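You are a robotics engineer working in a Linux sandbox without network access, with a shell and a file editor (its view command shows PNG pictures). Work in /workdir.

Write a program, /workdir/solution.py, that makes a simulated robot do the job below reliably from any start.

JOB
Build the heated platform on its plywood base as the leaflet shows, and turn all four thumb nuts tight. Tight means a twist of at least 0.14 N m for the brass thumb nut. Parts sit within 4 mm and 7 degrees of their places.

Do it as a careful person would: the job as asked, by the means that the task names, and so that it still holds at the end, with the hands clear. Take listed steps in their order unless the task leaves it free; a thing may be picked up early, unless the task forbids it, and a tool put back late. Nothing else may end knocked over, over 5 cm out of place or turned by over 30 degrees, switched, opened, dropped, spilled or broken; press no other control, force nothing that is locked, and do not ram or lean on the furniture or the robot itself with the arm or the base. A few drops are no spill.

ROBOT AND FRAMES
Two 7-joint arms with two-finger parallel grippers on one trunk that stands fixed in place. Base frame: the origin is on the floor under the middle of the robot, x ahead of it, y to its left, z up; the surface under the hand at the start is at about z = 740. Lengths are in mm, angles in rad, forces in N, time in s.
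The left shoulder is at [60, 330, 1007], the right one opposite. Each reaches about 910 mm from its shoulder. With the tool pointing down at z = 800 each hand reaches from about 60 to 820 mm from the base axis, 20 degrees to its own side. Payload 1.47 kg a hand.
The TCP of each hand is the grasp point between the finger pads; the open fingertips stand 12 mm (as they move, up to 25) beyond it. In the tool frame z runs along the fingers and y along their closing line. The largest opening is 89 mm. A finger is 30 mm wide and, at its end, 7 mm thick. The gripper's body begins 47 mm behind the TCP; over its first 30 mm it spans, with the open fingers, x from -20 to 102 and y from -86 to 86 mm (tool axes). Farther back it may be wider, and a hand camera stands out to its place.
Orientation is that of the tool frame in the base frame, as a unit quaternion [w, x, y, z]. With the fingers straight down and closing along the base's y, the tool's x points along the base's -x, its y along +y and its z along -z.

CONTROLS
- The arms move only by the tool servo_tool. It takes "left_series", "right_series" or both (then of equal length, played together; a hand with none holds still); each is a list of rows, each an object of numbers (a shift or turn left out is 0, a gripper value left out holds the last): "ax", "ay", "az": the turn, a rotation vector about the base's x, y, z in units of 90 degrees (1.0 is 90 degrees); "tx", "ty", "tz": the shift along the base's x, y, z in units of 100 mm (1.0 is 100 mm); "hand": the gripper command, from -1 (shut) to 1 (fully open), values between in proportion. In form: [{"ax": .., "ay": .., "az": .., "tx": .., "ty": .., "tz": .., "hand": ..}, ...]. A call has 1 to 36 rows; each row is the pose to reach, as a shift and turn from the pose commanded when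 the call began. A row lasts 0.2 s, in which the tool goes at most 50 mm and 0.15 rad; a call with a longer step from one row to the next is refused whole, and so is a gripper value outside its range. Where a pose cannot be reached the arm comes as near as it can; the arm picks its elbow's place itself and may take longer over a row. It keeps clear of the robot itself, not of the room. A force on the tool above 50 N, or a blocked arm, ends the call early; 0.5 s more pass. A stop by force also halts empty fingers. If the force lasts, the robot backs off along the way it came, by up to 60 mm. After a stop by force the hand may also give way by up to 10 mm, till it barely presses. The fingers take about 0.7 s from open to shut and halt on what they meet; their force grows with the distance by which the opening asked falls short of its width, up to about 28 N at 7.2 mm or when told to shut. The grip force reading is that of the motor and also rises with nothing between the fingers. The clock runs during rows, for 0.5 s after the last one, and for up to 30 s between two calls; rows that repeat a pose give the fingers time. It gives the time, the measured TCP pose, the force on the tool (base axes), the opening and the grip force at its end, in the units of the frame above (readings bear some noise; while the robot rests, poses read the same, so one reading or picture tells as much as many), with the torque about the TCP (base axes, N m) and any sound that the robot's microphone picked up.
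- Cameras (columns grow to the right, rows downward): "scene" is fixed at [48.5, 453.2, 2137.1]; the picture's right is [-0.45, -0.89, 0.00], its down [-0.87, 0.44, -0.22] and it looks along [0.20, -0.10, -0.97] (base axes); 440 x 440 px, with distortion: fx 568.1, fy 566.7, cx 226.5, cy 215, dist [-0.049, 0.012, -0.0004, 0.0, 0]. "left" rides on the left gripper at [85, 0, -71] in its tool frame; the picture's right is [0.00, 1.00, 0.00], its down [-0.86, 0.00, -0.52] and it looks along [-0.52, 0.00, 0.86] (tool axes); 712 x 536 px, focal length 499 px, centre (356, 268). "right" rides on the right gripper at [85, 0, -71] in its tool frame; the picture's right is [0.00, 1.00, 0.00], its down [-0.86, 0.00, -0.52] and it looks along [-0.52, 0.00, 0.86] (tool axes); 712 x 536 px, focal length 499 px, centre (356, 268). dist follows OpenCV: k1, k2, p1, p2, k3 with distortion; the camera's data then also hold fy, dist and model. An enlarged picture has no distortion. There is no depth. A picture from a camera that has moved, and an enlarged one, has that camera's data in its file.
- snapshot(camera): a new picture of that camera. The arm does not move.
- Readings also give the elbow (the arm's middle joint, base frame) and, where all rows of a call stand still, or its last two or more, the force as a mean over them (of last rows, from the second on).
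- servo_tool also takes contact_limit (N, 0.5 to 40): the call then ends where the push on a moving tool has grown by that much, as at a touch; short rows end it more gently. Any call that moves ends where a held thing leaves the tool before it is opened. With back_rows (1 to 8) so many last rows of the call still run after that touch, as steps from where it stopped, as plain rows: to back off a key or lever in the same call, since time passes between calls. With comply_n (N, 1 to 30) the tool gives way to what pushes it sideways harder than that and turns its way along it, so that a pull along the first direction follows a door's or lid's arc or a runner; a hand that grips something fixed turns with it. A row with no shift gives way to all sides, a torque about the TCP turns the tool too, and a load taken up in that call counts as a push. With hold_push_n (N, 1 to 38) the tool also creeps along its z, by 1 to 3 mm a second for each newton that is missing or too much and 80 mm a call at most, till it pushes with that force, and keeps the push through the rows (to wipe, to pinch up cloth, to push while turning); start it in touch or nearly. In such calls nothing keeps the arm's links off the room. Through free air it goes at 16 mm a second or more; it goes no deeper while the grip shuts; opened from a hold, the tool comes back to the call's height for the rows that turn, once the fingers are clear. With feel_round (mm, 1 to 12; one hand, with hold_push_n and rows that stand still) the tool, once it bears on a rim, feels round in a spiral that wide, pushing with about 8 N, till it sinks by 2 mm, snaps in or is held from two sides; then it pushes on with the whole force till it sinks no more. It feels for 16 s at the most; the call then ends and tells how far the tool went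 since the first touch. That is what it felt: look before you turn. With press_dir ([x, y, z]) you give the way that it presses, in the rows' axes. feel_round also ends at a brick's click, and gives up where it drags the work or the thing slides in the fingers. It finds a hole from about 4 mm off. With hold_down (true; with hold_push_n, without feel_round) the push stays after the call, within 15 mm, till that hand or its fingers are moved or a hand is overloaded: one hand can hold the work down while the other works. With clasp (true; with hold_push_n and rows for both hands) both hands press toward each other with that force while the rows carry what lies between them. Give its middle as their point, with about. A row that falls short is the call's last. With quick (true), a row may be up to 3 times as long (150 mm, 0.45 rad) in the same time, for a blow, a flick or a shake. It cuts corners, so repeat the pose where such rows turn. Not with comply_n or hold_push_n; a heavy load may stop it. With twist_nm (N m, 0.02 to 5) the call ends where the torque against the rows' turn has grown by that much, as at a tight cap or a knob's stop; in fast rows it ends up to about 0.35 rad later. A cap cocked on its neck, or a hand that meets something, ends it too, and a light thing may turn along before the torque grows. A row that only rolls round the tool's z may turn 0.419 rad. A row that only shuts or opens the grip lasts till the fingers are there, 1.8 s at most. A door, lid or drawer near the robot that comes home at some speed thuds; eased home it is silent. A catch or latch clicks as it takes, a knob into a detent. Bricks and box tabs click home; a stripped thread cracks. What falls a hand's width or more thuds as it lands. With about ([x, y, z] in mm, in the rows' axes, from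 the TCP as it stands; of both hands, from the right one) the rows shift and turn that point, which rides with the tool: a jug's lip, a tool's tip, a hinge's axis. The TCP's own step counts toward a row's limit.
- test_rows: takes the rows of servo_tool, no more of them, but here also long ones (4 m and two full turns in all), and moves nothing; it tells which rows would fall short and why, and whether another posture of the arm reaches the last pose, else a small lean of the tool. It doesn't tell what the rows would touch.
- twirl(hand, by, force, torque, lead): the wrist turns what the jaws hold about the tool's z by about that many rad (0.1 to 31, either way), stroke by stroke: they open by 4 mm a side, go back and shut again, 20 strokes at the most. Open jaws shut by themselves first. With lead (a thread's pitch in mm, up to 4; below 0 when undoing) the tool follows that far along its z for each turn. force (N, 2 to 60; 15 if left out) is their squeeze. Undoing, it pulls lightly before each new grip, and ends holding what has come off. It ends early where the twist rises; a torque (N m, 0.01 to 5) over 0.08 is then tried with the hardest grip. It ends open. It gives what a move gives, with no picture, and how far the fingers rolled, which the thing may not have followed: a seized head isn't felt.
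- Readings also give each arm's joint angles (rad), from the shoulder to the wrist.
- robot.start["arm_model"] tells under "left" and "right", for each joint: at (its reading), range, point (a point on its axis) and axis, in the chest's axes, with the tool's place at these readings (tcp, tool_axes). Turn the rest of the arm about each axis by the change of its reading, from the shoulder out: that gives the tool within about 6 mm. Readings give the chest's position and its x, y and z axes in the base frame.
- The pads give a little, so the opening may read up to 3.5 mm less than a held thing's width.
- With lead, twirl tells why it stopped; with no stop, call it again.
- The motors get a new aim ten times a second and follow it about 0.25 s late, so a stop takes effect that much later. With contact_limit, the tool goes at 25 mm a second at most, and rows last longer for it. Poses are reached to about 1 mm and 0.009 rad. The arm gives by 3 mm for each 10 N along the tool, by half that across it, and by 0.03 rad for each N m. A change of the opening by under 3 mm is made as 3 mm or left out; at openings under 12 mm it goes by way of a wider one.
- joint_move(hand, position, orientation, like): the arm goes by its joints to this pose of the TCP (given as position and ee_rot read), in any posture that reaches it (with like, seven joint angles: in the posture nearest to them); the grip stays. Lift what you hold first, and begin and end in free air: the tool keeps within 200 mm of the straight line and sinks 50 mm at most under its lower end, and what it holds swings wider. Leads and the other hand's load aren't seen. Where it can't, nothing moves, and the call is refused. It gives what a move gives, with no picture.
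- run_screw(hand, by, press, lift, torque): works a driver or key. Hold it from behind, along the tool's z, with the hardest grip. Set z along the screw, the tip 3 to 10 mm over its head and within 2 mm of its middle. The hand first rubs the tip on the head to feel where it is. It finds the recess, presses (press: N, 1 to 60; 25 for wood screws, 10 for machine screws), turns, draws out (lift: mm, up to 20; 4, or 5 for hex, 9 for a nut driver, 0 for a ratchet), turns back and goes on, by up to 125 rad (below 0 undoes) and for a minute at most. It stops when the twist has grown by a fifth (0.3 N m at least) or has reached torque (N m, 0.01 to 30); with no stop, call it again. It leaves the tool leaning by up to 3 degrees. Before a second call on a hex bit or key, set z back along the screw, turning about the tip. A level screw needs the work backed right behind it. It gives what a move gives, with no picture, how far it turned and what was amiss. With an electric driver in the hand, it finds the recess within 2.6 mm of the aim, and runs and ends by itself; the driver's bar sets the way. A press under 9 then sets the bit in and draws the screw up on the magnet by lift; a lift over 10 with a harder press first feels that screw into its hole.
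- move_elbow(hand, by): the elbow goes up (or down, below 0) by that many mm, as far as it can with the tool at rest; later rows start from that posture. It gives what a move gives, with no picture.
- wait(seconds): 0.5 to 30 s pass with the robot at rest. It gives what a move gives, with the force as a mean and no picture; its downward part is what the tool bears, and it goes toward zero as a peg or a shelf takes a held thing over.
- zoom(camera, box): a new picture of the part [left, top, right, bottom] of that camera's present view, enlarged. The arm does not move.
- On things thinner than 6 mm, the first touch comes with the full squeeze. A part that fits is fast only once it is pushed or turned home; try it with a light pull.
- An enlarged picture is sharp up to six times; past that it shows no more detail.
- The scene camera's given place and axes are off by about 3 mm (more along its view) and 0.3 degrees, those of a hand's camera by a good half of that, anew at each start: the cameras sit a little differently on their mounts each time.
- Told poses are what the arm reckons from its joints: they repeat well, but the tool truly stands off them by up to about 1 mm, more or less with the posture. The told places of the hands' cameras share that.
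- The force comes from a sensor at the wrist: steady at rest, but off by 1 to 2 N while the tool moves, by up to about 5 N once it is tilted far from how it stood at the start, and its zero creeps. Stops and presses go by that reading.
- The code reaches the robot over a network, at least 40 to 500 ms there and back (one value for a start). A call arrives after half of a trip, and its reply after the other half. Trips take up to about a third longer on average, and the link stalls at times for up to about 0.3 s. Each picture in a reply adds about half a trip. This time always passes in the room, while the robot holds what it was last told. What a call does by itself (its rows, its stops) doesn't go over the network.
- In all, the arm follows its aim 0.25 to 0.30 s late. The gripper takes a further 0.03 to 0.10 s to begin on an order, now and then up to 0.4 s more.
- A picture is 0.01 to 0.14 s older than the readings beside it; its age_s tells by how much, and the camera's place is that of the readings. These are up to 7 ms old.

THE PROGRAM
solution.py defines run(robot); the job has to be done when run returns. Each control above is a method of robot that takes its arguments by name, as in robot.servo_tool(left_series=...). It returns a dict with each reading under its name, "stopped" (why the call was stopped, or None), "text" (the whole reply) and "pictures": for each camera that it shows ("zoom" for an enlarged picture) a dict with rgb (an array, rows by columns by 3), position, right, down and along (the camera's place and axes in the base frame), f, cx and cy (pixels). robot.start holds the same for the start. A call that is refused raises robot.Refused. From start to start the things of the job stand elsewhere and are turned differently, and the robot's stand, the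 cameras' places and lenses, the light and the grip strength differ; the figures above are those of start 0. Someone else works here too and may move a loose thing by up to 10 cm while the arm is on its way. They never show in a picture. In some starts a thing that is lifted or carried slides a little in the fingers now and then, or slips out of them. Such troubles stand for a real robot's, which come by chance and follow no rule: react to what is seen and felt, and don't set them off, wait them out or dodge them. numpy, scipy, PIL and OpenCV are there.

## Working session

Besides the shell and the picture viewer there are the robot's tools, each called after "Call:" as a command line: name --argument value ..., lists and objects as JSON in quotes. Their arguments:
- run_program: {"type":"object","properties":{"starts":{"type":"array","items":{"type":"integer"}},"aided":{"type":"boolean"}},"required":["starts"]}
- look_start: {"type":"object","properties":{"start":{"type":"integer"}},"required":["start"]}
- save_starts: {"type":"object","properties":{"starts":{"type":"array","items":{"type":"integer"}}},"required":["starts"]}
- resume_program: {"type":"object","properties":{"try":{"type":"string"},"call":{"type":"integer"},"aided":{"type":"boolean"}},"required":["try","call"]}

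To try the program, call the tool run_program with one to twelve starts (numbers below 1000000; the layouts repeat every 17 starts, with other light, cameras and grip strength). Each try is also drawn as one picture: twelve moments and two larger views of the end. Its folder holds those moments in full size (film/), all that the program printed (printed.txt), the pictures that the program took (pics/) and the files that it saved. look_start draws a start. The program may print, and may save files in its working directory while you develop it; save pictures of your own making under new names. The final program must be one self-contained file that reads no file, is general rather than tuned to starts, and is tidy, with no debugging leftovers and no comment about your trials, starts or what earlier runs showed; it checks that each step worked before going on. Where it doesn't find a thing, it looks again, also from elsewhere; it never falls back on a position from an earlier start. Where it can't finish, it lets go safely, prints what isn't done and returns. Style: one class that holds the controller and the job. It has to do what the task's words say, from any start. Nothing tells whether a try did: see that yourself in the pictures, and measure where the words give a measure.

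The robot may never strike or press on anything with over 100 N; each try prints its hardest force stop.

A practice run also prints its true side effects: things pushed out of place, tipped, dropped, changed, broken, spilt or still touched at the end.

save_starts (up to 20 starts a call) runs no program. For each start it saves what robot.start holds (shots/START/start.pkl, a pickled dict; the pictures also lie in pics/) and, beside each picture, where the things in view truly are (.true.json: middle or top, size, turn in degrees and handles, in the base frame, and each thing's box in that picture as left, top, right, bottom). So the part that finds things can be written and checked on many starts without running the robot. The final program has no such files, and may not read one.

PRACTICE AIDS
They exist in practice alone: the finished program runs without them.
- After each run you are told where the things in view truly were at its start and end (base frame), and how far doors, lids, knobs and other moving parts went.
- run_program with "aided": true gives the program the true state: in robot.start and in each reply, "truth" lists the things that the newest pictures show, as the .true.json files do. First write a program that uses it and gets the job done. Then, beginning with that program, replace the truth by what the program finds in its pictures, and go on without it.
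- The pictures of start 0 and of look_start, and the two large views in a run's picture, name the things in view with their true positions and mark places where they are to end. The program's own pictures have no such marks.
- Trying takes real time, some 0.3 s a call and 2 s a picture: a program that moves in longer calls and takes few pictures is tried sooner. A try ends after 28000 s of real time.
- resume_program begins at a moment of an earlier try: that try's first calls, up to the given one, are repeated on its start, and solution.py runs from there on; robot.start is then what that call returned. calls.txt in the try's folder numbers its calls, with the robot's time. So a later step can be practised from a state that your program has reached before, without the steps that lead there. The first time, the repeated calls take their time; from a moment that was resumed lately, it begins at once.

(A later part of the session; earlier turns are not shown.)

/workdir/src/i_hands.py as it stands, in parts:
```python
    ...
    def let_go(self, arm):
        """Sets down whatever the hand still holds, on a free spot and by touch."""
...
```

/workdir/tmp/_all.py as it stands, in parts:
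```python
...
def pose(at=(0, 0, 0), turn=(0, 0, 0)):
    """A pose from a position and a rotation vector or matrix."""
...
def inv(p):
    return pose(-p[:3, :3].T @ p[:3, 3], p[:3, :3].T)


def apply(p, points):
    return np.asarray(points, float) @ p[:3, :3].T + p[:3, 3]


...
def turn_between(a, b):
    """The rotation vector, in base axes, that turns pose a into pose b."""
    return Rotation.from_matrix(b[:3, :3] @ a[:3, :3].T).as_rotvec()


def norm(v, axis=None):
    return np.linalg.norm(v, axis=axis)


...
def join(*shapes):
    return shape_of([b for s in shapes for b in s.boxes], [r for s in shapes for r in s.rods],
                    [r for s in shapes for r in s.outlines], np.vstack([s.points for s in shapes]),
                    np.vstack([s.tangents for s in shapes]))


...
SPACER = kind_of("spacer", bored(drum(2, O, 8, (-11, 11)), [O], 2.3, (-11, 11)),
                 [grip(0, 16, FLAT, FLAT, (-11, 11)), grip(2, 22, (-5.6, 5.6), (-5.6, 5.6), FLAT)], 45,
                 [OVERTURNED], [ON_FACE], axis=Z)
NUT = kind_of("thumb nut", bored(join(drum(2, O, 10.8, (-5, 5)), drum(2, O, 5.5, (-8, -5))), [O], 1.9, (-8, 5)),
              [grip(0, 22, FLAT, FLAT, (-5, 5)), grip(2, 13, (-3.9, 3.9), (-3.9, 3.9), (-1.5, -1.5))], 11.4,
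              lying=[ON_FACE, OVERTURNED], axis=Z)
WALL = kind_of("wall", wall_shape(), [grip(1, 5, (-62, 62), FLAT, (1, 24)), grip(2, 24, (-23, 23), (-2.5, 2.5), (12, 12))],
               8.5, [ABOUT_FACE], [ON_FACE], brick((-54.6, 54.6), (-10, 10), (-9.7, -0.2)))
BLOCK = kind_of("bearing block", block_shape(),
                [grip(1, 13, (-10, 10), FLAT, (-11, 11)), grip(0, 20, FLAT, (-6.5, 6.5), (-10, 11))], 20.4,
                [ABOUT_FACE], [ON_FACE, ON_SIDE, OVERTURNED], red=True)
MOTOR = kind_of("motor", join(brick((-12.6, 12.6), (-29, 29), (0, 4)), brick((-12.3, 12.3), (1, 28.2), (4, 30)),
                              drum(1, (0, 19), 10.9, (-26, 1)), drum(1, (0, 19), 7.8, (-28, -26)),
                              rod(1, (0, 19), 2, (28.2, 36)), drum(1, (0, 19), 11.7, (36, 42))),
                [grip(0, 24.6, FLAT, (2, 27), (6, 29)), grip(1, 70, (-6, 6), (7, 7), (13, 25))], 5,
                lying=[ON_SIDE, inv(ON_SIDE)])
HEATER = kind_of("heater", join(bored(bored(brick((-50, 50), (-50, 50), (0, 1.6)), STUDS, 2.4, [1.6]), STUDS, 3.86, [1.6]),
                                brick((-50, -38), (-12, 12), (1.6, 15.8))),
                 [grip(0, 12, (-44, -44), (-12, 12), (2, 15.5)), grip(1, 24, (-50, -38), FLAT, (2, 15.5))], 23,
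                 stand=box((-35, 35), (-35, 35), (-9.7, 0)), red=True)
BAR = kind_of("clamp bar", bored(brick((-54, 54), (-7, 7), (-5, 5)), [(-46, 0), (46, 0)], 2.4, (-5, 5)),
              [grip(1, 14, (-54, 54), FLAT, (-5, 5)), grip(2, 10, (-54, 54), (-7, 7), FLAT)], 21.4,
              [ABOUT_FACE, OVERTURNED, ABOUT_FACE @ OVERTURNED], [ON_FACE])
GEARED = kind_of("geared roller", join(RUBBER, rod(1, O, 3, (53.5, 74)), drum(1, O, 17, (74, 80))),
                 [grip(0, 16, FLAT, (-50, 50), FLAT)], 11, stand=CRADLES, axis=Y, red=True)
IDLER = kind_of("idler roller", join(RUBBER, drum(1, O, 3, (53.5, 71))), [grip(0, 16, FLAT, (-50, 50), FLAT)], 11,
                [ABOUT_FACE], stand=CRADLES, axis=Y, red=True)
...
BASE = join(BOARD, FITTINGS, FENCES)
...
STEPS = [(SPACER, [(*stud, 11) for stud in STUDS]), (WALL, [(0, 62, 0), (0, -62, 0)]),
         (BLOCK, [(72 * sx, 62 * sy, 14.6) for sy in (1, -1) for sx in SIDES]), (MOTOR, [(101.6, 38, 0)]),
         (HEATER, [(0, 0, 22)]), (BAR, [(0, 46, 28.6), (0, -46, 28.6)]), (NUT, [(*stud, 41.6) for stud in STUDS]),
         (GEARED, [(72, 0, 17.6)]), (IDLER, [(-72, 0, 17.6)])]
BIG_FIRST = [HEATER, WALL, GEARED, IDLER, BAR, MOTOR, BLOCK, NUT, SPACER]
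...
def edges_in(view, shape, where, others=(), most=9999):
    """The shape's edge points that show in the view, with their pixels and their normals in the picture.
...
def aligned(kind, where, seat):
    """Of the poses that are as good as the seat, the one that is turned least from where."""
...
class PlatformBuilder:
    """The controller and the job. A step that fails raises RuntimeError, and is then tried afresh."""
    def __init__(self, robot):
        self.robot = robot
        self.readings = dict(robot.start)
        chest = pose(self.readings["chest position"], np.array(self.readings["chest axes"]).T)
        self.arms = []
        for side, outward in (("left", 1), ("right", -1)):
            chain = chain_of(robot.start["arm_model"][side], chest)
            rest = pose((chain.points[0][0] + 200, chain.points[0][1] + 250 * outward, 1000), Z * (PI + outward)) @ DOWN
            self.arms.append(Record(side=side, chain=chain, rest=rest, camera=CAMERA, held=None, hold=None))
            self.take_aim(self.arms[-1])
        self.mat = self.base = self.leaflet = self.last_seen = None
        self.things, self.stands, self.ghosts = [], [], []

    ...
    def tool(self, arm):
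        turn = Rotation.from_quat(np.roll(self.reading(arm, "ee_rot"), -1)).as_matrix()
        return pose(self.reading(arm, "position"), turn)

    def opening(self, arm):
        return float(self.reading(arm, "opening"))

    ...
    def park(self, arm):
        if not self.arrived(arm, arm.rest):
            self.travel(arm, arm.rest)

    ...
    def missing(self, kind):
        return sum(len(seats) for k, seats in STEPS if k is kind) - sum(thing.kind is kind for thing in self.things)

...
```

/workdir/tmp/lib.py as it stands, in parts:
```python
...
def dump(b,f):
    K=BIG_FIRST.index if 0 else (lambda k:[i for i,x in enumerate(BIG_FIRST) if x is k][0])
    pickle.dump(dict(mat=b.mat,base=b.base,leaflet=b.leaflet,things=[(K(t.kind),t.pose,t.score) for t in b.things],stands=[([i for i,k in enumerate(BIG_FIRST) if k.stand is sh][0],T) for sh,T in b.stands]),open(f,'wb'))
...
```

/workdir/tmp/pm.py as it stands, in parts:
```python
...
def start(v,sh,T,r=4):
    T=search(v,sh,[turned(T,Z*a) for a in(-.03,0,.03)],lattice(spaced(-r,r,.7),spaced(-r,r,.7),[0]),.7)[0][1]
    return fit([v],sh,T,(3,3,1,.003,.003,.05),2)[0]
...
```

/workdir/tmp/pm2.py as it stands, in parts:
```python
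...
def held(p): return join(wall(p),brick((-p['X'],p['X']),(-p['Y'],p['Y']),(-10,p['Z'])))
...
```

```bash
cd /workdir && cat src/i_hands.py; cat tmp/lib.py tmp/devbase.py tmp/t14.py
```

```text
    # ------------------------------------------------------------------------------------------------------ handling

    def pick(self, thing, grasp):
        """Takes a part. Gives False, with the hand still empty, if a close look calls for another grasp."""
        arm, before = grasp.arm, thing.pose
        self.travel(arm, grasp.pose @ grasp.tool @ pose(-STANDOFF * Z), grasp.openings[0])
        self.inspect(arm, thing)
        shift, turn = gap(before, thing.pose)
        if shift > 4 or turn > 0.2:
            return False
        tool = thing.pose @ inv(before) @ grasp.pose @ grasp.tool
        if self.move(arm, tool @ pose(-0.8 * STANDOFF * Z), tool, step=5, contact_limit=7):
            self.back_off(arm)
            raise RuntimeError("the fingers met something on the way in")
        miss = (inv(self.tool(arm)) @ tool)[:3, 3]
        self.grip(arm, 0)
        if not max(2, grasp.width - 4.5) < self.opening(arm) < grasp.width + 1.5:
            self.grip(arm, grasp.openings[0])
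            self.back_off(arm)
            raise RuntimeError("the fingers did not close on it")
        slide = self.way_out(thing, tool, grasp.width)
        arm.held, arm.hold = thing, pose(miss * [1, 0, 1]) @ inv(grasp.tool)
        if slide is not None:
            self.move(arm, shifted(arm.aim, slide + 0.3 * Z), step=5, contact_limit=10)
        if self.move(arm, shifted(arm.aim, 12 * Z), step=5, contact_limit=15):
            raise RuntimeError("it is caught on something")
        return True

    def back_off(self, arm):
        self.move(arm, arm.aim @ pose(-STANDOFF * Z), step=14)

    def close_look(self, arm, kind, where):
        corners = kind.middle + (extent_of(kind.shape) - kind.middle) * (1 + 8 / kind.radius)
        return self.look(arm, apply(where, corners))

    def inspect(self, arm, thing):
        """Measures a part that is not held from close by, and how it lies. Forgets it if it isn't there."""
        kind, others = thing.kind, self.solids_near(thing.pose[:3, 3], thing.kind.radius + 60, thing)
        view = self.close_look(arm, kind, thing.pose)
        where, share = settle([view], kind, kind.shape, thing.pose, 4, others)
        if share < 0.85:
            ways = ways_to_rest(kind)[-len(kind.rests):]
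            readings = readings_of(view, cover(view, [(kind.shape, where)]), kind, ways, self.level_at, others)
            found = [settle([view], kind, kind.shape, r.pose, r.reach, others) for r in readings]
            found = [(p, s - 0.04) for p, s in found if self.overlap(apply(p, kind.points[::2]), thing) < 2.5]
            where, share = max([(where, share), *found], key=lambda f: f[1])
        if share < 0.75:
            where, share = max((where, share + 0.05), settle_leaning([view], kind, where, others), key=lambda f: f[1])
        if share < 0.5 or not right_colour(view, kind, where, others):
            self.ghosts += [(kind, thing.pose)] * int(thing.score < 0.8)
            self.forget(thing, thing.pose[:3, 3])
            raise RuntimeError("it is not where it was")
        thing.pose = where

    def measure_hold(self, arm, views):
        """Finds how the held part sits in the fingers; it may have slid or turned between them."""
        kind, tool = arm.held.kind, views[0].tool
        guess = tool @ arm.hold
        near = fit(views, kind.shape, guess, (0.8, 0.3, 0.8, 0.006, 0.02, 0.006), axes=tool)
        guesses = turns_within(guess, 0.4, max(1 / kind.radius, 0.025), apply(inv(arm.hold), 16 * Z), tool[:3, 1])
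        shifts = lattice(spaced(-9, 9, 0.75), [0], spaced(-9, 9, 0.75)) @ tool[:3, :3].T
        far = [fit(views, kind.shape, where, (3, 0.3, 3, 0.006, 0.1, 0.006), axes=tool)
               for _, where in search(views[-1], kind.shape, guesses, shifts, 0.75, ())[:2]]
        where, share = max((near[0], near[1] + 0.04), *far, key=lambda f: f[1])
        if share < 0.4:
            raise RuntimeError("it does not sit in the fingers as it should")
        arm.hold = inv(tool) @ where

    def measure(self, arm, with_base):
        """Measures the held part and, in the same pictures, the base. Gives the part's pose."""
        kind = arm.held.kind
        views = [self.look(arm)] if with_base or kind.radius > 45 else []
        if kind.radius <= 45:
            views.append(self.close_look(arm, kind, self.tool(arm) @ arm.hold))
        self.check_load(arm)
        self.measure_hold(arm, views)
        where = views[0].tool @ arm.hold
        if with_base:
            parts = [(shape, p) for shape, p, _ in self.solids_near(self.base[:3, 3], 110)[2:]] + [(kind.shape, where)]
            level = pose((*self.base[:2, 3], MAT_TOP + 9), Z * np.arctan2(self.base[1, 0], self.base[0, 0]))
            base, share = fit(views, BASE, self.base, (2, 2, 1, 0.004, 0.004, 0.01), 3, [(*p, 0.7) for p in parts], mean=level)
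            if share < 0.4:
                raise RuntimeError("the base is not where it was")
            self.move_base(base)
        return where

    def line_up(self, arm, goal, entry, on_base):
        """Brings the held part just above a goal, given on the base or the table. Gives the tool's pose at the goal."""
        for _ in range(3):
            where = self.measure(arm, on_base)
            tool = aligned(arm.held.kind, where, self.base @ goal if on_base else goal) @ inv(arm.hold)
            hover = shifted(tool, Z * (entry + 5))
            shift, turn = gap(arm.aim, hover)
            if turn > 0.5:
                raise RuntimeError("it has turned too far in the fingers")
            if self.move(arm, shifted(hover, Z * max(0, (arm.aim - hover)[2, 3])), hover, step=15):
                raise RuntimeError("it met something on the way down")
            self.trim_aim(arm)
            if shift < 20 and turn < 0.08:
                break
        return tool

    def lower(self, arm, tool, force):
        """Goes gently down to just past a pose, or to a touch. Gives how far above that pose the tool stands."""
        self.move(arm, shifted(tool, -1.2 * Z), step=2.4, contact_limit=force)
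        return (self.tool(arm) - tool)[2, 3]

    def release(self, arm, opening):
        thing, arm.held = arm.held, None
        thing.pose = self.tool(arm) @ arm.hold
        self.grip(arm, opening)
        self.back_off(arm)

    def set_down(self, grasp):
        arm = grasp.arm
        self.travel(arm, self.raised(arm, grasp.goal @ grasp.tool))
        self.lower(arm, self.line_up(arm, grasp.goal, 0, False), 3)
        self.release(arm, grasp.openings[1])

    def fits(self, kind, where, seat):
        """Whether a part sits down in its seat."""
        goal = aligned(kind, where, self.base @ seat)
        miss = (where - goal)[:3, 3]
        return norm(miss[:2]) < 2.5 and abs(miss[2]) < 1.8 and gap(where, goal)[1] < min(0.09, 2.5 / kind.radius)

    def insert(self, grasp, seat):
        """Puts the held part into its seat, feeling for the way in where it doesn't go straight in."""
        arm, kind = grasp.arm, grasp.arm.held.kind
        self.travel(arm, self.raised(arm, grasp.goal @ grasp.tool))
        for _ in range(4):
            tool = self.line_up(arm, seat, kind.entry, True)
            if kind is NUT:
                return self.screw_down(arm, tool, seat)
            for _ in range(2):
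                if self.lower(arm, tool, 5) < 1.0:
                    break
                self.play(arm, [arm.aim] * 2, hold_push_n=9, feel_round=2.5, press_dir=[0, 0, -1])
                tool = shifted(tool, (self.tool(arm) - tool)[:3, 3] * [1, 1, 0])
            if self.fits(kind, self.measure(arm, True), seat):
                return self.release(arm, grasp.openings[1])
            self.move(arm, shifted(arm.aim, Z * (kind.entry + 8 - (arm.aim - tool)[2, 3])), step=5, contact_limit=25)
        raise RuntimeError("it does not go in")

    def screw_down(self, arm, tool, seat):
        thing = arm.held
        self.lower(arm, shifted(tool, Z * (NUT.entry - 4)), 3)
        arm.held = None
        for _ in range(6):
            reply = self.call("twirl", hand=arm.side, by=31, force=15, torque=0.2, lead=0.7)
            self.take_aim(arm)
            if reply["stopped"]:
                break
        thing.pose = self.tool(arm) @ arm.hold
        self.back_off(arm)

    def let_go(self, arm):
        """Sets down whatever the hand still holds, on a free spot and by touch."""
        thing = arm.held
        self.move(arm, self.raised(arm, arm.aim), step=5, contact_limit=25)
        for spot, _ in self.free_spots(thing, arm):
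            points = apply(arm.aim @ arm.hold, thing.kind.points)
            low = min(points[:, 2].min(), apply(arm.aim, self.bulk(arm)[:8])[:, 2].min())
            tool = shifted(arm.aim, spot - [*points.mean(0)[:2], low])
            if posture(arm.chain, tool) is not None:
                self.travel(arm, shifted(tool, 25 * Z))
                self.lower(arm, shifted(tool, -8 * Z), 3)
                break
        self.release(arm, min(self.opening(arm) + 12, FULL_OPENING))
        self.forget(thing, thing.pose[:3, 3])

    # ------------------------------------------------------------------------------------------------------ the steps

    def choose(self, kind, seat):
        """A loose part and a grasp for it, and whether that leads straight to the seat."""
        things = sorted(self.loose(kind), key=lambda t: (t.failures, gap(t.pose, self.base @ seat)[0]))
        for goal, thing in itertools.product((seat, None), things):
            grasp = (goal is None or quarter_turns(kind, thing.pose) == 0) and self.plan(thing, goal)
            if grasp:
                return thing, grasp, goal is not None
        self.forget(things[0], things[0].pose[:3, 3])
        raise RuntimeError("no grasp is in reach")

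    def advance(self, kind, seat):
        """Takes one part into the seat, or one move nearer to it. Gives whether the seat is filled."""
        if not self.loose(kind):
            self.hunt(kind)
        thing, grasp, direct = self.choose(kind, seat)
        thing.failures += 1
        if self.pick(thing, grasp):
            if direct:
                self.insert(grasp, seat)
                self.inspect(grasp.arm, thing)
                if not self.fits(kind, thing.pose, seat):
                    raise RuntimeError("it did not stay in its seat")
                thing.seat = seat
                return True
            self.set_down(grasp)
        thing.failures -= 1
        return False

    def install(self, kind, seat):
        for _ in range(12):
            try:
                for arm in self.arms:
                    if arm.held:
                        self.let_go(arm)
                if self.advance(kind, seat):
                    return True
            except (RuntimeError, self.robot.Refused) as trouble:
                print(f"{kind.name}: {trouble}")
        return False
import sys,pickle,glob,os
_src=''.join(open(f).read() for f in sorted(glob.glob('/workdir/src/[a-y]_*.py')))
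open('/workdir/tmp/_all.py','w').write(_src)
sys.path.insert(0,'/workdir/tmp')
from _all import *
np.set_printoptions(precision=3,suppress=True,linewidth=170)
def pic(f):
    d=pickle.load(open(f,'rb'))
    return list(d['pictures'].values())[0] if 'pictures' in d else d
def rect(v,T,xr,yr,ppm=4,grid=10):
    "rectify on plane z=0 of frame T; columns along x, rows along -y"
    xs=np.arange(xr[0],xr[1],1/ppm); ys=np.arange(yr[1],yr[0],-1/ppm)
    P=np.stack([*np.meshgrid(xs,ys),np.zeros((len(ys),len(xs)))],-1)
    im=cv2.remap(v.rgb,project(v,apply(T,P)).astype(np.float32),None,cv2.INTER_CUBIC)[...,::-1].copy()
    ov=im.copy()
    for x in np.arange(np.ceil(xr[0]/grid)*grid,xr[1],grid):
        u=int(round((x-xr[0])*ppm)); cv2.line(ov,(u,0),(u,9999),(0,255,0),1); cv2.putText(im,f'{x:g}',(u+1,10),0,0.35,(0,0,255),1);cv2.putText(ov,f'{x:g}',(u+1,10),0,0.35,(0,0,255),1)
    for y in np.arange(np.ceil(yr[0]/grid)*grid,yr[1],grid):
        u=int(round((yr[1]-y)*ppm)); cv2.line(ov,(0,u),(9999,u),(0,255,0),1); cv2.putText(im,f'{y:g}',(0,u-1),0,0.35,(0,0,255),1);cv2.putText(ov,f'{y:g}',(0,u-1),0,0.35,(0,0,255),1)
    return cv2.addWeighted(im,0.7,ov,0.3,0)
def draw(v,items,im=None,col=(0,255,0)):
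    im=v.rgb[...,::-1].copy() if im is None else im
    for sh,T in items:
        _,px,_=edges_in(v,sh,T)
        for p in px: cv2.circle(im,(int(p[0]*8),int(p[1]*8)),8,col,-1,cv2.LINE_AA,3)
    return im
def mont(ims,cols,out='/workdir/tmp/a.png',scale=1):
    ims=[cv2.resize(i,None,fx=scale,fy=scale,interpolation=cv2.INTER_AREA) if scale!=1 else i for i in ims]
    H=max(i.shape[0] for i in ims);W=max(i.shape[1] for i in ims)
    ims=[np.pad(i,((0,H-i.shape[0]),(0,W-i.shape[1]),(0,0))) for i in ims]
    while len(ims)%cols: ims.append(ims[0]*0)
    cv2.imwrite(out,np.vstack([np.hstack(ims[i:i+cols]) for i in range(0,len(ims),cols)]))
def bundle(make,par,groups,poses,fixed=(),reach=(2,1.2,0.7,0.4,0.3),pspread=(2,2,2,.006,.006,.006),dspread=2.0):
    """fit dims par (dict) of shape make(par) with one pose per group of views"""
    par=dict(par); par0=dict(par); keys=[k for k in par if k not in fixed]; poses=[p.copy() for p in poses]; p0=[p.copy() for p in poses]
    alle=all_edges
    for rc in reach:
      for rep in range(2):
        sh=make(par); shs=[]
        for k in keys:
            e=1e-4; s=make({**par,k:par[k]+e})
            if len(s.points)!=len(sh.points): e=-e; s=make({**par,k:par[k]+e})
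            shs.append((s,e))
        A=[];b=[];w=[];wd=[];n=len(keys)+6*len(groups)
        for gi,g in enumerate(groups):
            T=poses[gi]
            for v in g:
                eye=apply(inv(T),v.eye); P,tg=alle(sh,eye); m=~hides(sh,eye,P,-0.12); W=apply(T,P); m&=shows(v,W)
                if not m.any(): continue
                W=W[m]; px=project(v,W); al=unit(project(v,W+0.1*tg[m]@T[:3,:3].T)-px); nr=al[:,::-1]*[-1,1]
                sc=scale_at(v,W.mean(0)); width=max(rc*sc,2.5); off,cl=nearest_steps(v,px,nr,width)
                mv=np.stack([project(v,W+0.01*d)-px for d in np.eye(3)],-1)/0.01; sl=np.einsum('ni,nij->nj',nr,mv)
                J=np.zeros((len(W),n))
                for j,(s,e) in enumerate(shs):
                    Q=alle(s,eye)[0]
                    if len(Q)==len(P): J[:,j]=np.sum(sl*(apply(T,Q[m])-W),1)/e
                J[:,len(keys)+6*gi:len(keys)+6*gi+6]=np.c_[sl,np.cross(W-T[:3,3],sl)]
                A.append(J/sc);b.append(off/sc);w.append(cl/((0.6/sc)**2+0.05**2));wd.append(np.full(len(W),width/2.5/sc))
        A=np.vstack(A);b,w,wd=map(np.concatenate,(b,w,wd))
        pr=np.r_[np.full(len(keys),1/dspread**2),np.tile(1/np.square(pspread),len(groups))]
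        pull=np.r_[[par0[k]-par[k] for k in keys],np.concatenate([np.r_[a[:3,3]-T[:3,3],turn_between(T,a)] for a,T in zip(p0,poses)])]*pr
        x=np.zeros(n)
        for _ in range(4):
            r=w/(1+((b-A@x)/wd)**2)**2; H=A.T@(r[:,None]*A)+np.diag(pr); x=np.linalg.solve(H,A.T@(r*b)+pull)
        for j,k in enumerate(keys): par[k]+=x[j]
        for gi,T in enumerate(poses):
            c=x[len(keys)+6*gi:][:6]; poses[gi]=pose(T[:3,3]+c[:3],pose(turn=c[3:])[:3,:3]@T[:3,:3])
    sd=np.sqrt(np.diag(np.linalg.inv(H)))
    print(' '.join(f'{k}={par[k]:.2f}({sd[j]:.2f})' for j,k in enumerate(keys)), '| med res %.3f'%np.median(np.abs((b-A@x)[w>0])))
    return par,poses


def tview(p):
    v=view_of(p); v.tool=pose(p['tool'][:3,3],v.camera[:3,:3]@CAMERA[:3,:3].T); o=round(p['opening']*2)/2
    v.screens=[(fingers(o),v.tool,.4),(knuckles(o),v.tool,0)]; return seen_from(v,v.tool@CAMERA)
import time,json
offs=[(0,0),(100,-50),(0,-100),(100,100),(50,0),(150,0),(100,-100),(100,100),(100,-100),(100,50),(100,50),(200,50),(0,0),(200,-50),(150,50),(50,-50),(100,50)]
def survey(s):
    d=glob.glob(f'/workdir/runs/00[89]_start{s}')[0]; out=[]
    for ks in ((0,),(1,2,3)):
        own=[tview(pic(f'{d}/sv{k}.pkl')) for k in ks]; C=true_camera(own); out+=[seen_from(v,v.tool@C) for v in own]
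    return out
def fresh(s,cls=PlatformBuilder):
    st=pickle.load(open(f'/workdir/shots/{s}/start.pkl','rb')); return cls(Record(start=st))
def dump(b,f):
    K=BIG_FIRST.index if 0 else (lambda k:[i for i,x in enumerate(BIG_FIRST) if x is k][0])
    pickle.dump(dict(mat=b.mat,base=b.base,leaflet=b.leaflet,things=[(K(t.kind),t.pose,t.score) for t in b.things],stands=[([i for i,k in enumerate(BIG_FIRST) if k.stand is sh][0],T) for sh,T in b.stands]),open(f,'wb'))
def world(s):
    b=fresh(s); d=pickle.load(open(f'/workdir/tmp/world{s}.pkl','rb')); b.mat,b.base,b.leaflet=d['mat'],d['base'],d['leaflet']
    b.things=[Record(kind=BIG_FIRST[i],pose=T,score=sc,seat=None,failures=0) for i,T,sc in d['things']]; b.stands=[(BIG_FIRST[i].stand,T) for i,T in d['stands']]
    return b


import pickle
np.set_printoptions(precision=2,suppress=True,linewidth=170)
class Dev0(PlatformBuilder):
    def go(s,arm,T,**k):
        q=posture(arm.chain,T); roll=None if q is None else roll_by_joints(arm.chain,s.reading(arm,'joint angles'),q)
        st=s.move(arm,T,roll=roll,**k); e=gap(s.tool(arm),T)
        if st or e[0]>2 or e[1]>.02: print('go',T[:3,3],st,e,s.reading(arm,'joint angles'),q)
    def keep(s,arm,name,box=None):
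        r=s.robot.snapshot(camera=arm.side) if box is None else s.robot.zoom(camera=arm.side,box=[int(b) for b in box])
        p=dict(list(r['pictures'].values())[0]); p['tool']=s.tool(arm); p['opening']=s.opening(arm); p['side']=arm.side
        p['tools']=[s.tool(a) for a in s.arms]; p['openings']=[s.opening(a) for a in s.arms]
        pickle.dump(p,open(name+'.pkl','wb')); return p
    def keepz(s,arm,name,P,w):
        v=Record(camera=s.tool(arm)@CAMERA,f=498.6,centre=np.array([356,268])); v.eye=v.camera[:3,3]
        u,y=project(v,P); u=np.clip(u,w,712-w); y=np.clip(y,.75*w,536-.75*w)
        return s.keep(arm,name,[u-w,y-.75*w,u+w,y+.75*w])
    def eye(s,arm,P,yaw,tilt,dist):
        R=spin(Z,yaw)@spin(Y,tilt)@DOWN; C=R@CAMERA
        s.go(arm,shifted(R,np.array(P)-(C[:3,2]-.15*C[:3,1])*dist-C[:3,3]))
    def grip(s,arm,w): s.play(arm,[arm.aim],w)
from lib import *
for s in map(int,sys.argv[1:]):
    b=world(s); out=[]; t0=time.time(); worst=0
    for arm in b.arms:
        b.readings[arm.side+'_joint angles']=posture(arm.chain,arm.rest)
    for kind,seats in STEPS:
        for seat in seats:
            seat=pose(seat)
            for leg in range(5):
                if not b.loose(kind): out.append(kind.name[:3]+'?'); break
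                t=time.time()
                try: thing,g,direct=b.choose(kind,seat)
                except RuntimeError as e: out.append('FAIL '+kind.name); break
                worst=max(worst,time.time()-t)
                tl=[np.degrees(np.arccos(min(1,-(p@g.tool)[2,2]))) for p in (g.pose,g.goal)]
                slide=b.way_out(thing,g.pose@g.tool,g.width)
                out.append(f"{kind.name.split()[0][:3]}{'' if direct else '>'}{g.arm.side[0].upper()}{g.cost:.1f}"+('' if max(tl)<3 else '(%.0f,%.0f)'%tuple(tl))+('!' if g.openings[1]-g.width<5 else '')+('' if slide is None else f' slide{slide.round()}'))
                b.readings[g.arm.side+'_joint angles']=posture(g.arm.chain,g.goal@g.tool)
                thing.pose=g.goal
                if direct: thing.seat=seat; break
    print(s,'%.0fs %.1f'%(time.time()-t0,worst),' '.join(out))
```

```bash
cd /workdir && df -h . | tail -1; ls runs; ls runs/007_start12 runs/007_start12/pics | head -40; head -20 runs/007_start12/calls.txt | cut -c1-200; python3 - <<'E'
import pickle
for s in (0,3,4,8):
    st=pickle.load(open(f'/workdir/shots/{s}/start.pkl','rb')); print(s,st['left_position'],st['right_position'],list(st.keys()) if s==0 else '')
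E
cat shots/0/pics/*scene*.true.json | head -c 1500
```

```text
/dev/vda        252G  2.1G   80G   3% /
002_start1
003_start0
004_start0
005_start0
006_start0
006_start12
007_start12
008_start0
008_start1
008_start2
008_start3
008_start4
008_start5
009_start10
009_start11
009_start12
009_start13
009_start14
009_start15
009_start16
009_start6
009_start7
009_start8
009_start9
runs/007_start12:
b1.pkl
calls.txt
film
film.png
fleft0.pkl
fleft16.pkl
fleft35.pkl
fleft35a.pkl
fleft35b.pkl
fleft60.pkl
fleft89.pkl
fleft89a.pkl
fleft89b.pkl
fright0.pkl
fright16.pkl
fright35.pkl
fright35a.pkl
fright35b.pkl
fright60.pkl
fright89.pkl
fright89a.pkl
fright89b.pkl
g0.pkl
g1.pkl
g1z.pkl
g2.pkl
hb.pkl
hw.pkl
hwz.pkl
lb0.pkl
lb1.pkl
lb2.pkl
pics
printed.txt
rb0.pkl
rb1.pkl
rb2.pkl
rb3.pkl
solution.py
1 4.9 s servo_tool
2 8.7 s servo_tool
3 11.5 s servo_tool
4 12.1 s snapshot
5 18.2 s servo_tool
6 21.9 s servo_tool
7 22.4 s snapshot
8 27.7 s servo_tool
9 29.1 s servo_tool
10 29.6 s snapshot
11 32.3 s servo_tool
12 32.8 s snapshot
13 35.5 s servo_tool
14 36.7 s servo_tool
15 37.2 s zoom
16 37.9 s zoom
17 38.7 s zoom
18 40.5 s servo_tool
19 41.0 s zoom
20 42.7 s servo_tool
0 [186.6, 710.2, 1004.6] [390.3, 30.7, 1064.0] ['stopped', 'text', 'time_s', 'left_position', 'left_ee_rot', 'left_force', 'left_wrist_torque', 'left_opening', 'left_finger_force', 'left_joint angles', 'left_elbow', 'right_position', 'right_ee_rot', 'right_force', 'right_wrist_torque', 'right_opening', 'right_finger_force', 'right_joint angles', 'right_elbow', 'chest position', 'chest axes', 'pictures', 'arm_model']
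3 [405.0, 482.4, 1043.5] [496.7, 22.1, 1043.9] 
4 [186.5, 710.3, 1097.0] [461.7, 30.3, 1014.0] 
8 [401.1, 500.7, 1095.9] [456.9, 76.6, 1028.3] 
{"time_s": 0.0, "things": [{"name": "platform wall", "centre": [531.0, 552.0, 767.0], "size": [168.0, 5.0, 33.0], "yaw": -90.0, "tilt": 0, "foot_top_z": [751.0, 784.0], "box": [71, 167, 134, 200]}, {"name": "clamp bar", "centre": [304.0, 407.0, 755.0], "size": [108.0, 14.0, 10.0], "yaw": -72.0, "tilt": 0, "foot_top_z": [750.0, 760.0], "box": [178, 221, 213, 255]}, {"name": "idler roller", "centre": [408.0, 455.0, 769.0], "size": [16.0, 142.0, 16.0], "yaw": -90.0, "tilt": 0, "foot_top_z": [761.0, 777.0], "box": [146, 183, 173, 234]}, {"name": "platform wall", "centre": [531.0, 28.0, 767.0], "size": [168.0, 5.0, 33.0], "yaw": -90.0, "tilt": 0, "foot_top_z": [751.0, 784.0], "box": [258, 80, 314, 111]}, {"name": "clamp bar", "centre": [285.0, 214.0, 755.0], "size": [108.0, 14.0, 10.0], "yaw": -90.0, "tilt": 0, "foot_top_z": [750.0, 760.0], "box": [247, 197, 289, 223]}, {"name": "geared roller", "centre": [413.0, 125.0, 769.0], "size": [34.0, 153.0, 34.0], "yaw": -90.0, "tilt": 0, "foot_top_z": [752.0, 786.0], "box": [256, 121, 291, 176]}, {"name": "nylon spacer", "centre": [357.0, 628.0, 761.0], "size": [16.0, 16.0, 22.0], "yaw": 17.0, "tilt": 0, "foot_top_z": [750.0, 772.0], "box": [100, 255, 109, 263]}, {"name": "bearing block", "centre": [505.0, 521.0, 761.0], "size": [20.0, 13.0, 22.0], "yaw": 44.0, "tilt": 0, "foot_top_z": [750.0, 772.0], "box": [114, 183, 124, 192]}, {"name": "nylon spacer", "centre": [310.0, 591.0, 761.0], "size": [16.0, 16.0, 22.0], "yaw": 28.0, "tilt": 0
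```

```bash
cd /workdir && cat > src/z_job.py <<'E'


def run(robot):
    PlatformBuilder(robot).build()
E
cat >> src/i_hands.py <<'E'

    def withdraw(self):
        """Sets down anything that is still held, and takes both hands out of the way."""
        for arm in self.arms:
            try:
                if arm.held:
                    self.let_go(arm)
                if self.leaflet is not None:
                    self.park(arm)
            except (RuntimeError, self.robot.Refused) as trouble:
                print(f"withdrawing: {trouble}")

    def build(self):
        steps = [(kind, pose(seat)) for kind, seats in STEPS for seat in seats]
        try:
            self.survey()
            while steps and self.install(*steps[0]):
                steps.pop(0)
        except (RuntimeError, self.robot.Refused) as trouble:
            print(f"survey: {trouble}")
        self.withdraw()
        print("Not fitted: " + ", ".join(kind.name for kind, _ in steps) if steps else "The platform is built.")
E
cat > tmp/devbase.py <<'E'


import pickle, time, os, traceback, base64, zlib
np.set_printoptions(precision=2, suppress=True, linewidth=200)
FINGER = {START_TABLE}
KINDS = dict(S=SPACER, W=WALL, B=BLOCK, M=MOTOR, H=HEATER, C=BAR, N=NUT, G=GEARED, I=IDLER)
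def kidx(k): return [i for i, x in enumerate(BIG_FIRST) if x is k][0]
def fp(p): return f"{p[:3, 3]} r{np.degrees(Rotation.from_matrix(p[:3, :3]).as_rotvec())}"
def dp(a, b): return f"d{(b - a)[:3, 3]} r{np.degrees(turn_between(a, b))}"
_fit = fit
FITS = []
def fit(views, shape, *a, **k):
    r = _fit(views, shape, *a, **k); FITS.append((shape, r[1])); return r
class Dev(PlatformBuilder):
    tries = 4
    def __init__(s, robot, state=None):
        s.n = 0; s.t0 = time.time(); s.f = open('log.txt', 'w'); s.views = []; s.truth = None; s.depth = 0
        super().__init__(robot)
        s.layout = min(FINGER, key=lambda k: norm(np.array(FINGER[k]) - np.r_[robot.start['left_position'], robot.start['right_position']]))
        if state: s.load(state)
    def log(s, *a, out=False):
        t = f"[{s.n} {s.readings['time_s']:.0f}s] " + ' '.join(map(str, a)); s.f.write(t + '\n'); s.f.flush()
        if out: print(t)
    def call(s, control, **k):
        t = s.readings['time_s']
        try: r = super().call(control, **k)
        except s.robot.Refused as e:
            s.log('   REFUSED', control, e, out=True); raise
        s.n += 1
        if r.get('truth'): s.truth = r['truth']
        if control in ('snapshot', 'zoom'): return r
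        side = k.get('hand') or ('left' if 'left_series' in k else 'right')
        rows = k.get(side + '_series')
        o = {a: b for a, b in k.items() if not a.endswith('series') and a != 'hand'}
        d = f"{len(rows)}r {np.array([rows[-1].get(a, 0) * 100 for a in ('tx', 'ty', 'tz')])} h{rows[-1].get('hand', 9):.2f}" if rows else control
        s.log('    ', side[0], d, o or '', f"{r['time_s'] - t:.1f}s ->", np.array(r[side + '_position']), 'F', np.array(r[side + '_force']), 'T', np.array(r[side + '_wrist_torque']), 'o', r[side + '_opening'], r[side + '_finger_force'], (r['stopped'] or '')[:60])
        extra = [l for l in r['text'].split('\n') if l and not l.startswith(('left_', 'right_', 'chest', 'time_s', 'truth'))]
        if control != 'servo_tool' or 'hold_push_n' in k or any('sound' in l or 'hear' in l for l in extra): s.log('       TEXT', ' | '.join(extra)[:600])
        return r
    def look(s, arm, points=None):
        v = super().look(arm, points); v.n = s.n; s.views.append(v); s.views = s.views[-4:]
        os.makedirs('v', exist_ok=True)
        cv2.imwrite(f'v/{s.n}.png', v.rgb[..., ::-1])
        pickle.dump(dict(camera=v.camera, f=v.f, centre=v.centre, tool=v.tool, opening=s.opening(arm), side=arm.side, state=s.state()), open(f'v/{s.n}.pkl', 'wb'))
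        return v
    def draw(s, since, items):
        for v in s.views:
            if v.n > since:
                im = v.rgb[..., ::-1].copy()
                for sh, T in items:
                    for p in edges_in(v, sh, T, [(a, b, 0) for a, b in items if a is not sh])[1]: cv2.circle(im, (int(p[0] * 8), int(p[1] * 8)), 7, (0, 255, 0), -1, cv2.LINE_AA, 3)
                cv2.imwrite(f'v/{v.n}.jpg', im)
    def state(s):
        ti = lambda t: None if t is None else next((i for i, x in enumerate(s.things) if x is t), None)
        return dict(n=s.n, layout=getattr(s, 'layout', 0), mat=s.mat, base=s.base, leaflet=s.leaflet, last_seen=s.last_seen, things=[{**vars(t), 'kind': kidx(t.kind)} for t in s.things],
                    stands=[([i for i, k in enumerate(BIG_FIRST) if k.stand is sh][0], T) for sh, T in s.stands], ghosts=[(kidx(k), T) for k, T in s.ghosts],
                    arms=[{**{k: v for k, v in vars(a).items() if k not in ('chain', 'held')}, 'chain': vars(a.chain), 'held': ti(a.held)} for a in s.arms])
    def load(s, d):
        s.n, s.layout, s.mat, s.base, s.leaflet, s.last_seen = (d[k] for k in ('n', 'layout', 'mat', 'base', 'leaflet', 'last_seen'))
        s.things = [Record(**{**t, 'kind': BIG_FIRST[t['kind']]}) for t in d['things']]
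        s.stands = [(BIG_FIRST[i].stand, T) for i, T in d['stands']]; s.ghosts = [(BIG_FIRST[i], T) for i, T in d['ghosts']]
        for a, e in zip(s.arms, d['arms']):
            vars(a).update({**e, 'chain': Record(**e['chain']), 'held': None if e['held'] is None else s.things[e['held']]})
    def save(s):
        os.makedirs('st', exist_ok=True); pickle.dump(s.state(), open(f'st/{s.n}.pkl', 'wb')); s.log('STATE saved')
    def true_of(s, kind, where):
        if not s.truth: return ''
        ts = s.truth['things'] if isinstance(s.truth, dict) else s.truth
        c = apply(where, kind.middle); ts = [t for t in ts if 'centre' in t]
        t = min(ts, key=lambda t: norm(np.array(t['centre']) - c), default=None)
        return f"truth {t['name']} {np.array(t['centre']) - c} yaw {t.get('yaw')} tilt {t.get('tilt')}" if t and norm(np.array(t['centre']) - c) < 15 else 'no truth'
    def inspect(s, arm, thing):
        n, b = s.n, thing.pose; FITS.clear()
        try: super().inspect(arm, thing)
        finally:
            s.draw(n, [(thing.kind.shape, thing.pose)]); s.log('  inspect', thing.kind.name, fp(thing.pose), dp(b, thing.pose), np.array([f[1] for f in FITS]), s.true_of(thing.kind, thing.pose))
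    def measure(s, arm, with_base):
        n, h, b, kind = s.n, arm.hold, s.base, arm.held.kind; FITS.clear()
        try: return super().measure(arm, with_base)
        finally:
            w = s.views[-1].tool @ arm.hold
            s.draw(n, [(kind.shape, w)] + [(BASE, s.base)] * with_base); s.log('  measure hold', dp(h, arm.hold), 'base', dp(b, s.base), np.array([f[1] for f in FITS]), 'in base', fp(inv(s.base) @ w), s.true_of(kind, w))
    def choose(s, kind, seat):
        t = time.process_time(); thing, g, direct = r = super().choose(kind, seat)
        s.log(' choose', kind.name, thing.pose[:3, 3], 'direct' if direct else 'RELAY', g.arm.side, f'cost {g.cost:.1f} w {g.width} open {g.openings} tool', fp(g.tool), 'tilts', [round(np.degrees(np.arccos(min(1, -(p @ g.tool)[2, 2])))) for p in (g.pose, g.goal)], f'{time.process_time() - t:.1f}cpu')
        return r
    def fits(s, kind, where, seat):
        r = super().fits(kind, where, seat); s.log('  fits', r, dp(aligned(kind, where, s.base @ seat), where)); return r
    def lower(s, arm, tool, force):
        r = super().lower(arm, tool, force); s.log('  lower left', round(r, 2), dp(tool, s.tool(arm))); return r
    def advance(s, kind, seat):
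        s.left -= 1
        if s.left < 0: raise KeyboardInterrupt
        try: return super().advance(kind, seat)
        except RuntimeError as e: s.log('TROUBLE', kind.name, e, out=True); raise
    def install(s, kind, seat):
        s.left = s.tries; t = s.readings['time_s']
        try: r = super().install(kind, seat)
        except KeyboardInterrupt: r = False
        s.log('INSTALL', kind.name, seat[:3, 3], r, f"{s.readings['time_s'] - t:.0f}s real {time.time() - s.t0:.0f}", out=not r); s.save(); return r
    def survey(s):
        super().survey(); s.log('survey missing', [k.name for k in BIG_FIRST if s.missing(k)], 'base', fp(s.base), f'real {time.time() - s.t0:.0f}', out=True); s.save()
    def some(s, text):
        "text like S0 S1 W0 H0:-22"
        for w in text.split():
            kind = KINDS[w[0]]; seat = np.array([x for k, x in STEPS if k is kind][0][int(w[1])], float)
            if ':' in w: seat[2] += float(w.split(':')[1])
            s.install(kind, pose(seat))
E
python3 - <<'E'
import pickle
t={}
for s in range(17):
    st=pickle.load(open(f'/workdir/shots/{s}/start.pkl','rb')); t[s]=list(st['left_position'])+list(st['right_position'])
src=open('/workdir/tmp/devbase.py').read().replace('{START_TABLE}',repr(t))
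open('/workdir/tmp/devbase.py','w').write(src); print(t)
E
cat > tmp/e3.py <<'E'

def run(robot):
    b = Dev(robot); print(os.getcwd(), b.layout)
    b.tries = 3
    b.survey()
    b.some({0: 'S0 S1 N0', 3: 'W0 W1 B0 B1', 4: 'M0 H0:-22 C0:-22 N0:-22', 8: 'W1 B2 B3 M0'}[b.layout])
    b.withdraw()
E
./mk tmp/e3.py
```

```text
{0: [186.6, 710.2, 1004.6, 390.3, 30.7, 1064.0], 1: [329.7, 488.7, 1029.3, 385.2, 70.7, 1053.4], 2: [406.4, 495.5, 1086.9, 390.9, 27.1, 1049.6], 3: [405.0, 482.4, 1043.5, 496.7, 22.1, 1043.9], 4: [186.5, 710.3, 1097.0, 461.7, 30.3, 1014.0], 5: [359.0, 531.2, 1096.0, 454.9, 85.6, 1003.8], 6: [419.4, 484.6, 1035.3, 455.5, 81.3, 1027.5], 7: [186.6, 710.1, 988.1, 387.5, 52.1, 1077.4], 8: [401.1, 500.7, 1095.9, 456.9, 76.6, 1028.3], 9: [353.6, 473.7, 1096.1, 390.8, 25.1, 1096.4], 10: [397.5, 532.3, 1086.8, 387.9, 54.6, 1092.1], 11: [358.4, 532.1, 1096.0, 390.3, 35.2, 1091.9], 12: [412.4, 472.6, 1095.8, 462.2, 14.5, 1004.6], 13: [359.5, 400.0, 1084.2, 460.6, 41.1, 1026.6], 14: [397.6, 502.3, 1054.5, 461.9, 27.5, 1082.7], 15: [347.5, 539.4, 1022.2, 459.5, 56.5, 1033.5], 16: [378.9, 508.9, 1070.5, 458.3, 64.3, 1015.5]}
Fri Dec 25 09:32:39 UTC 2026
```

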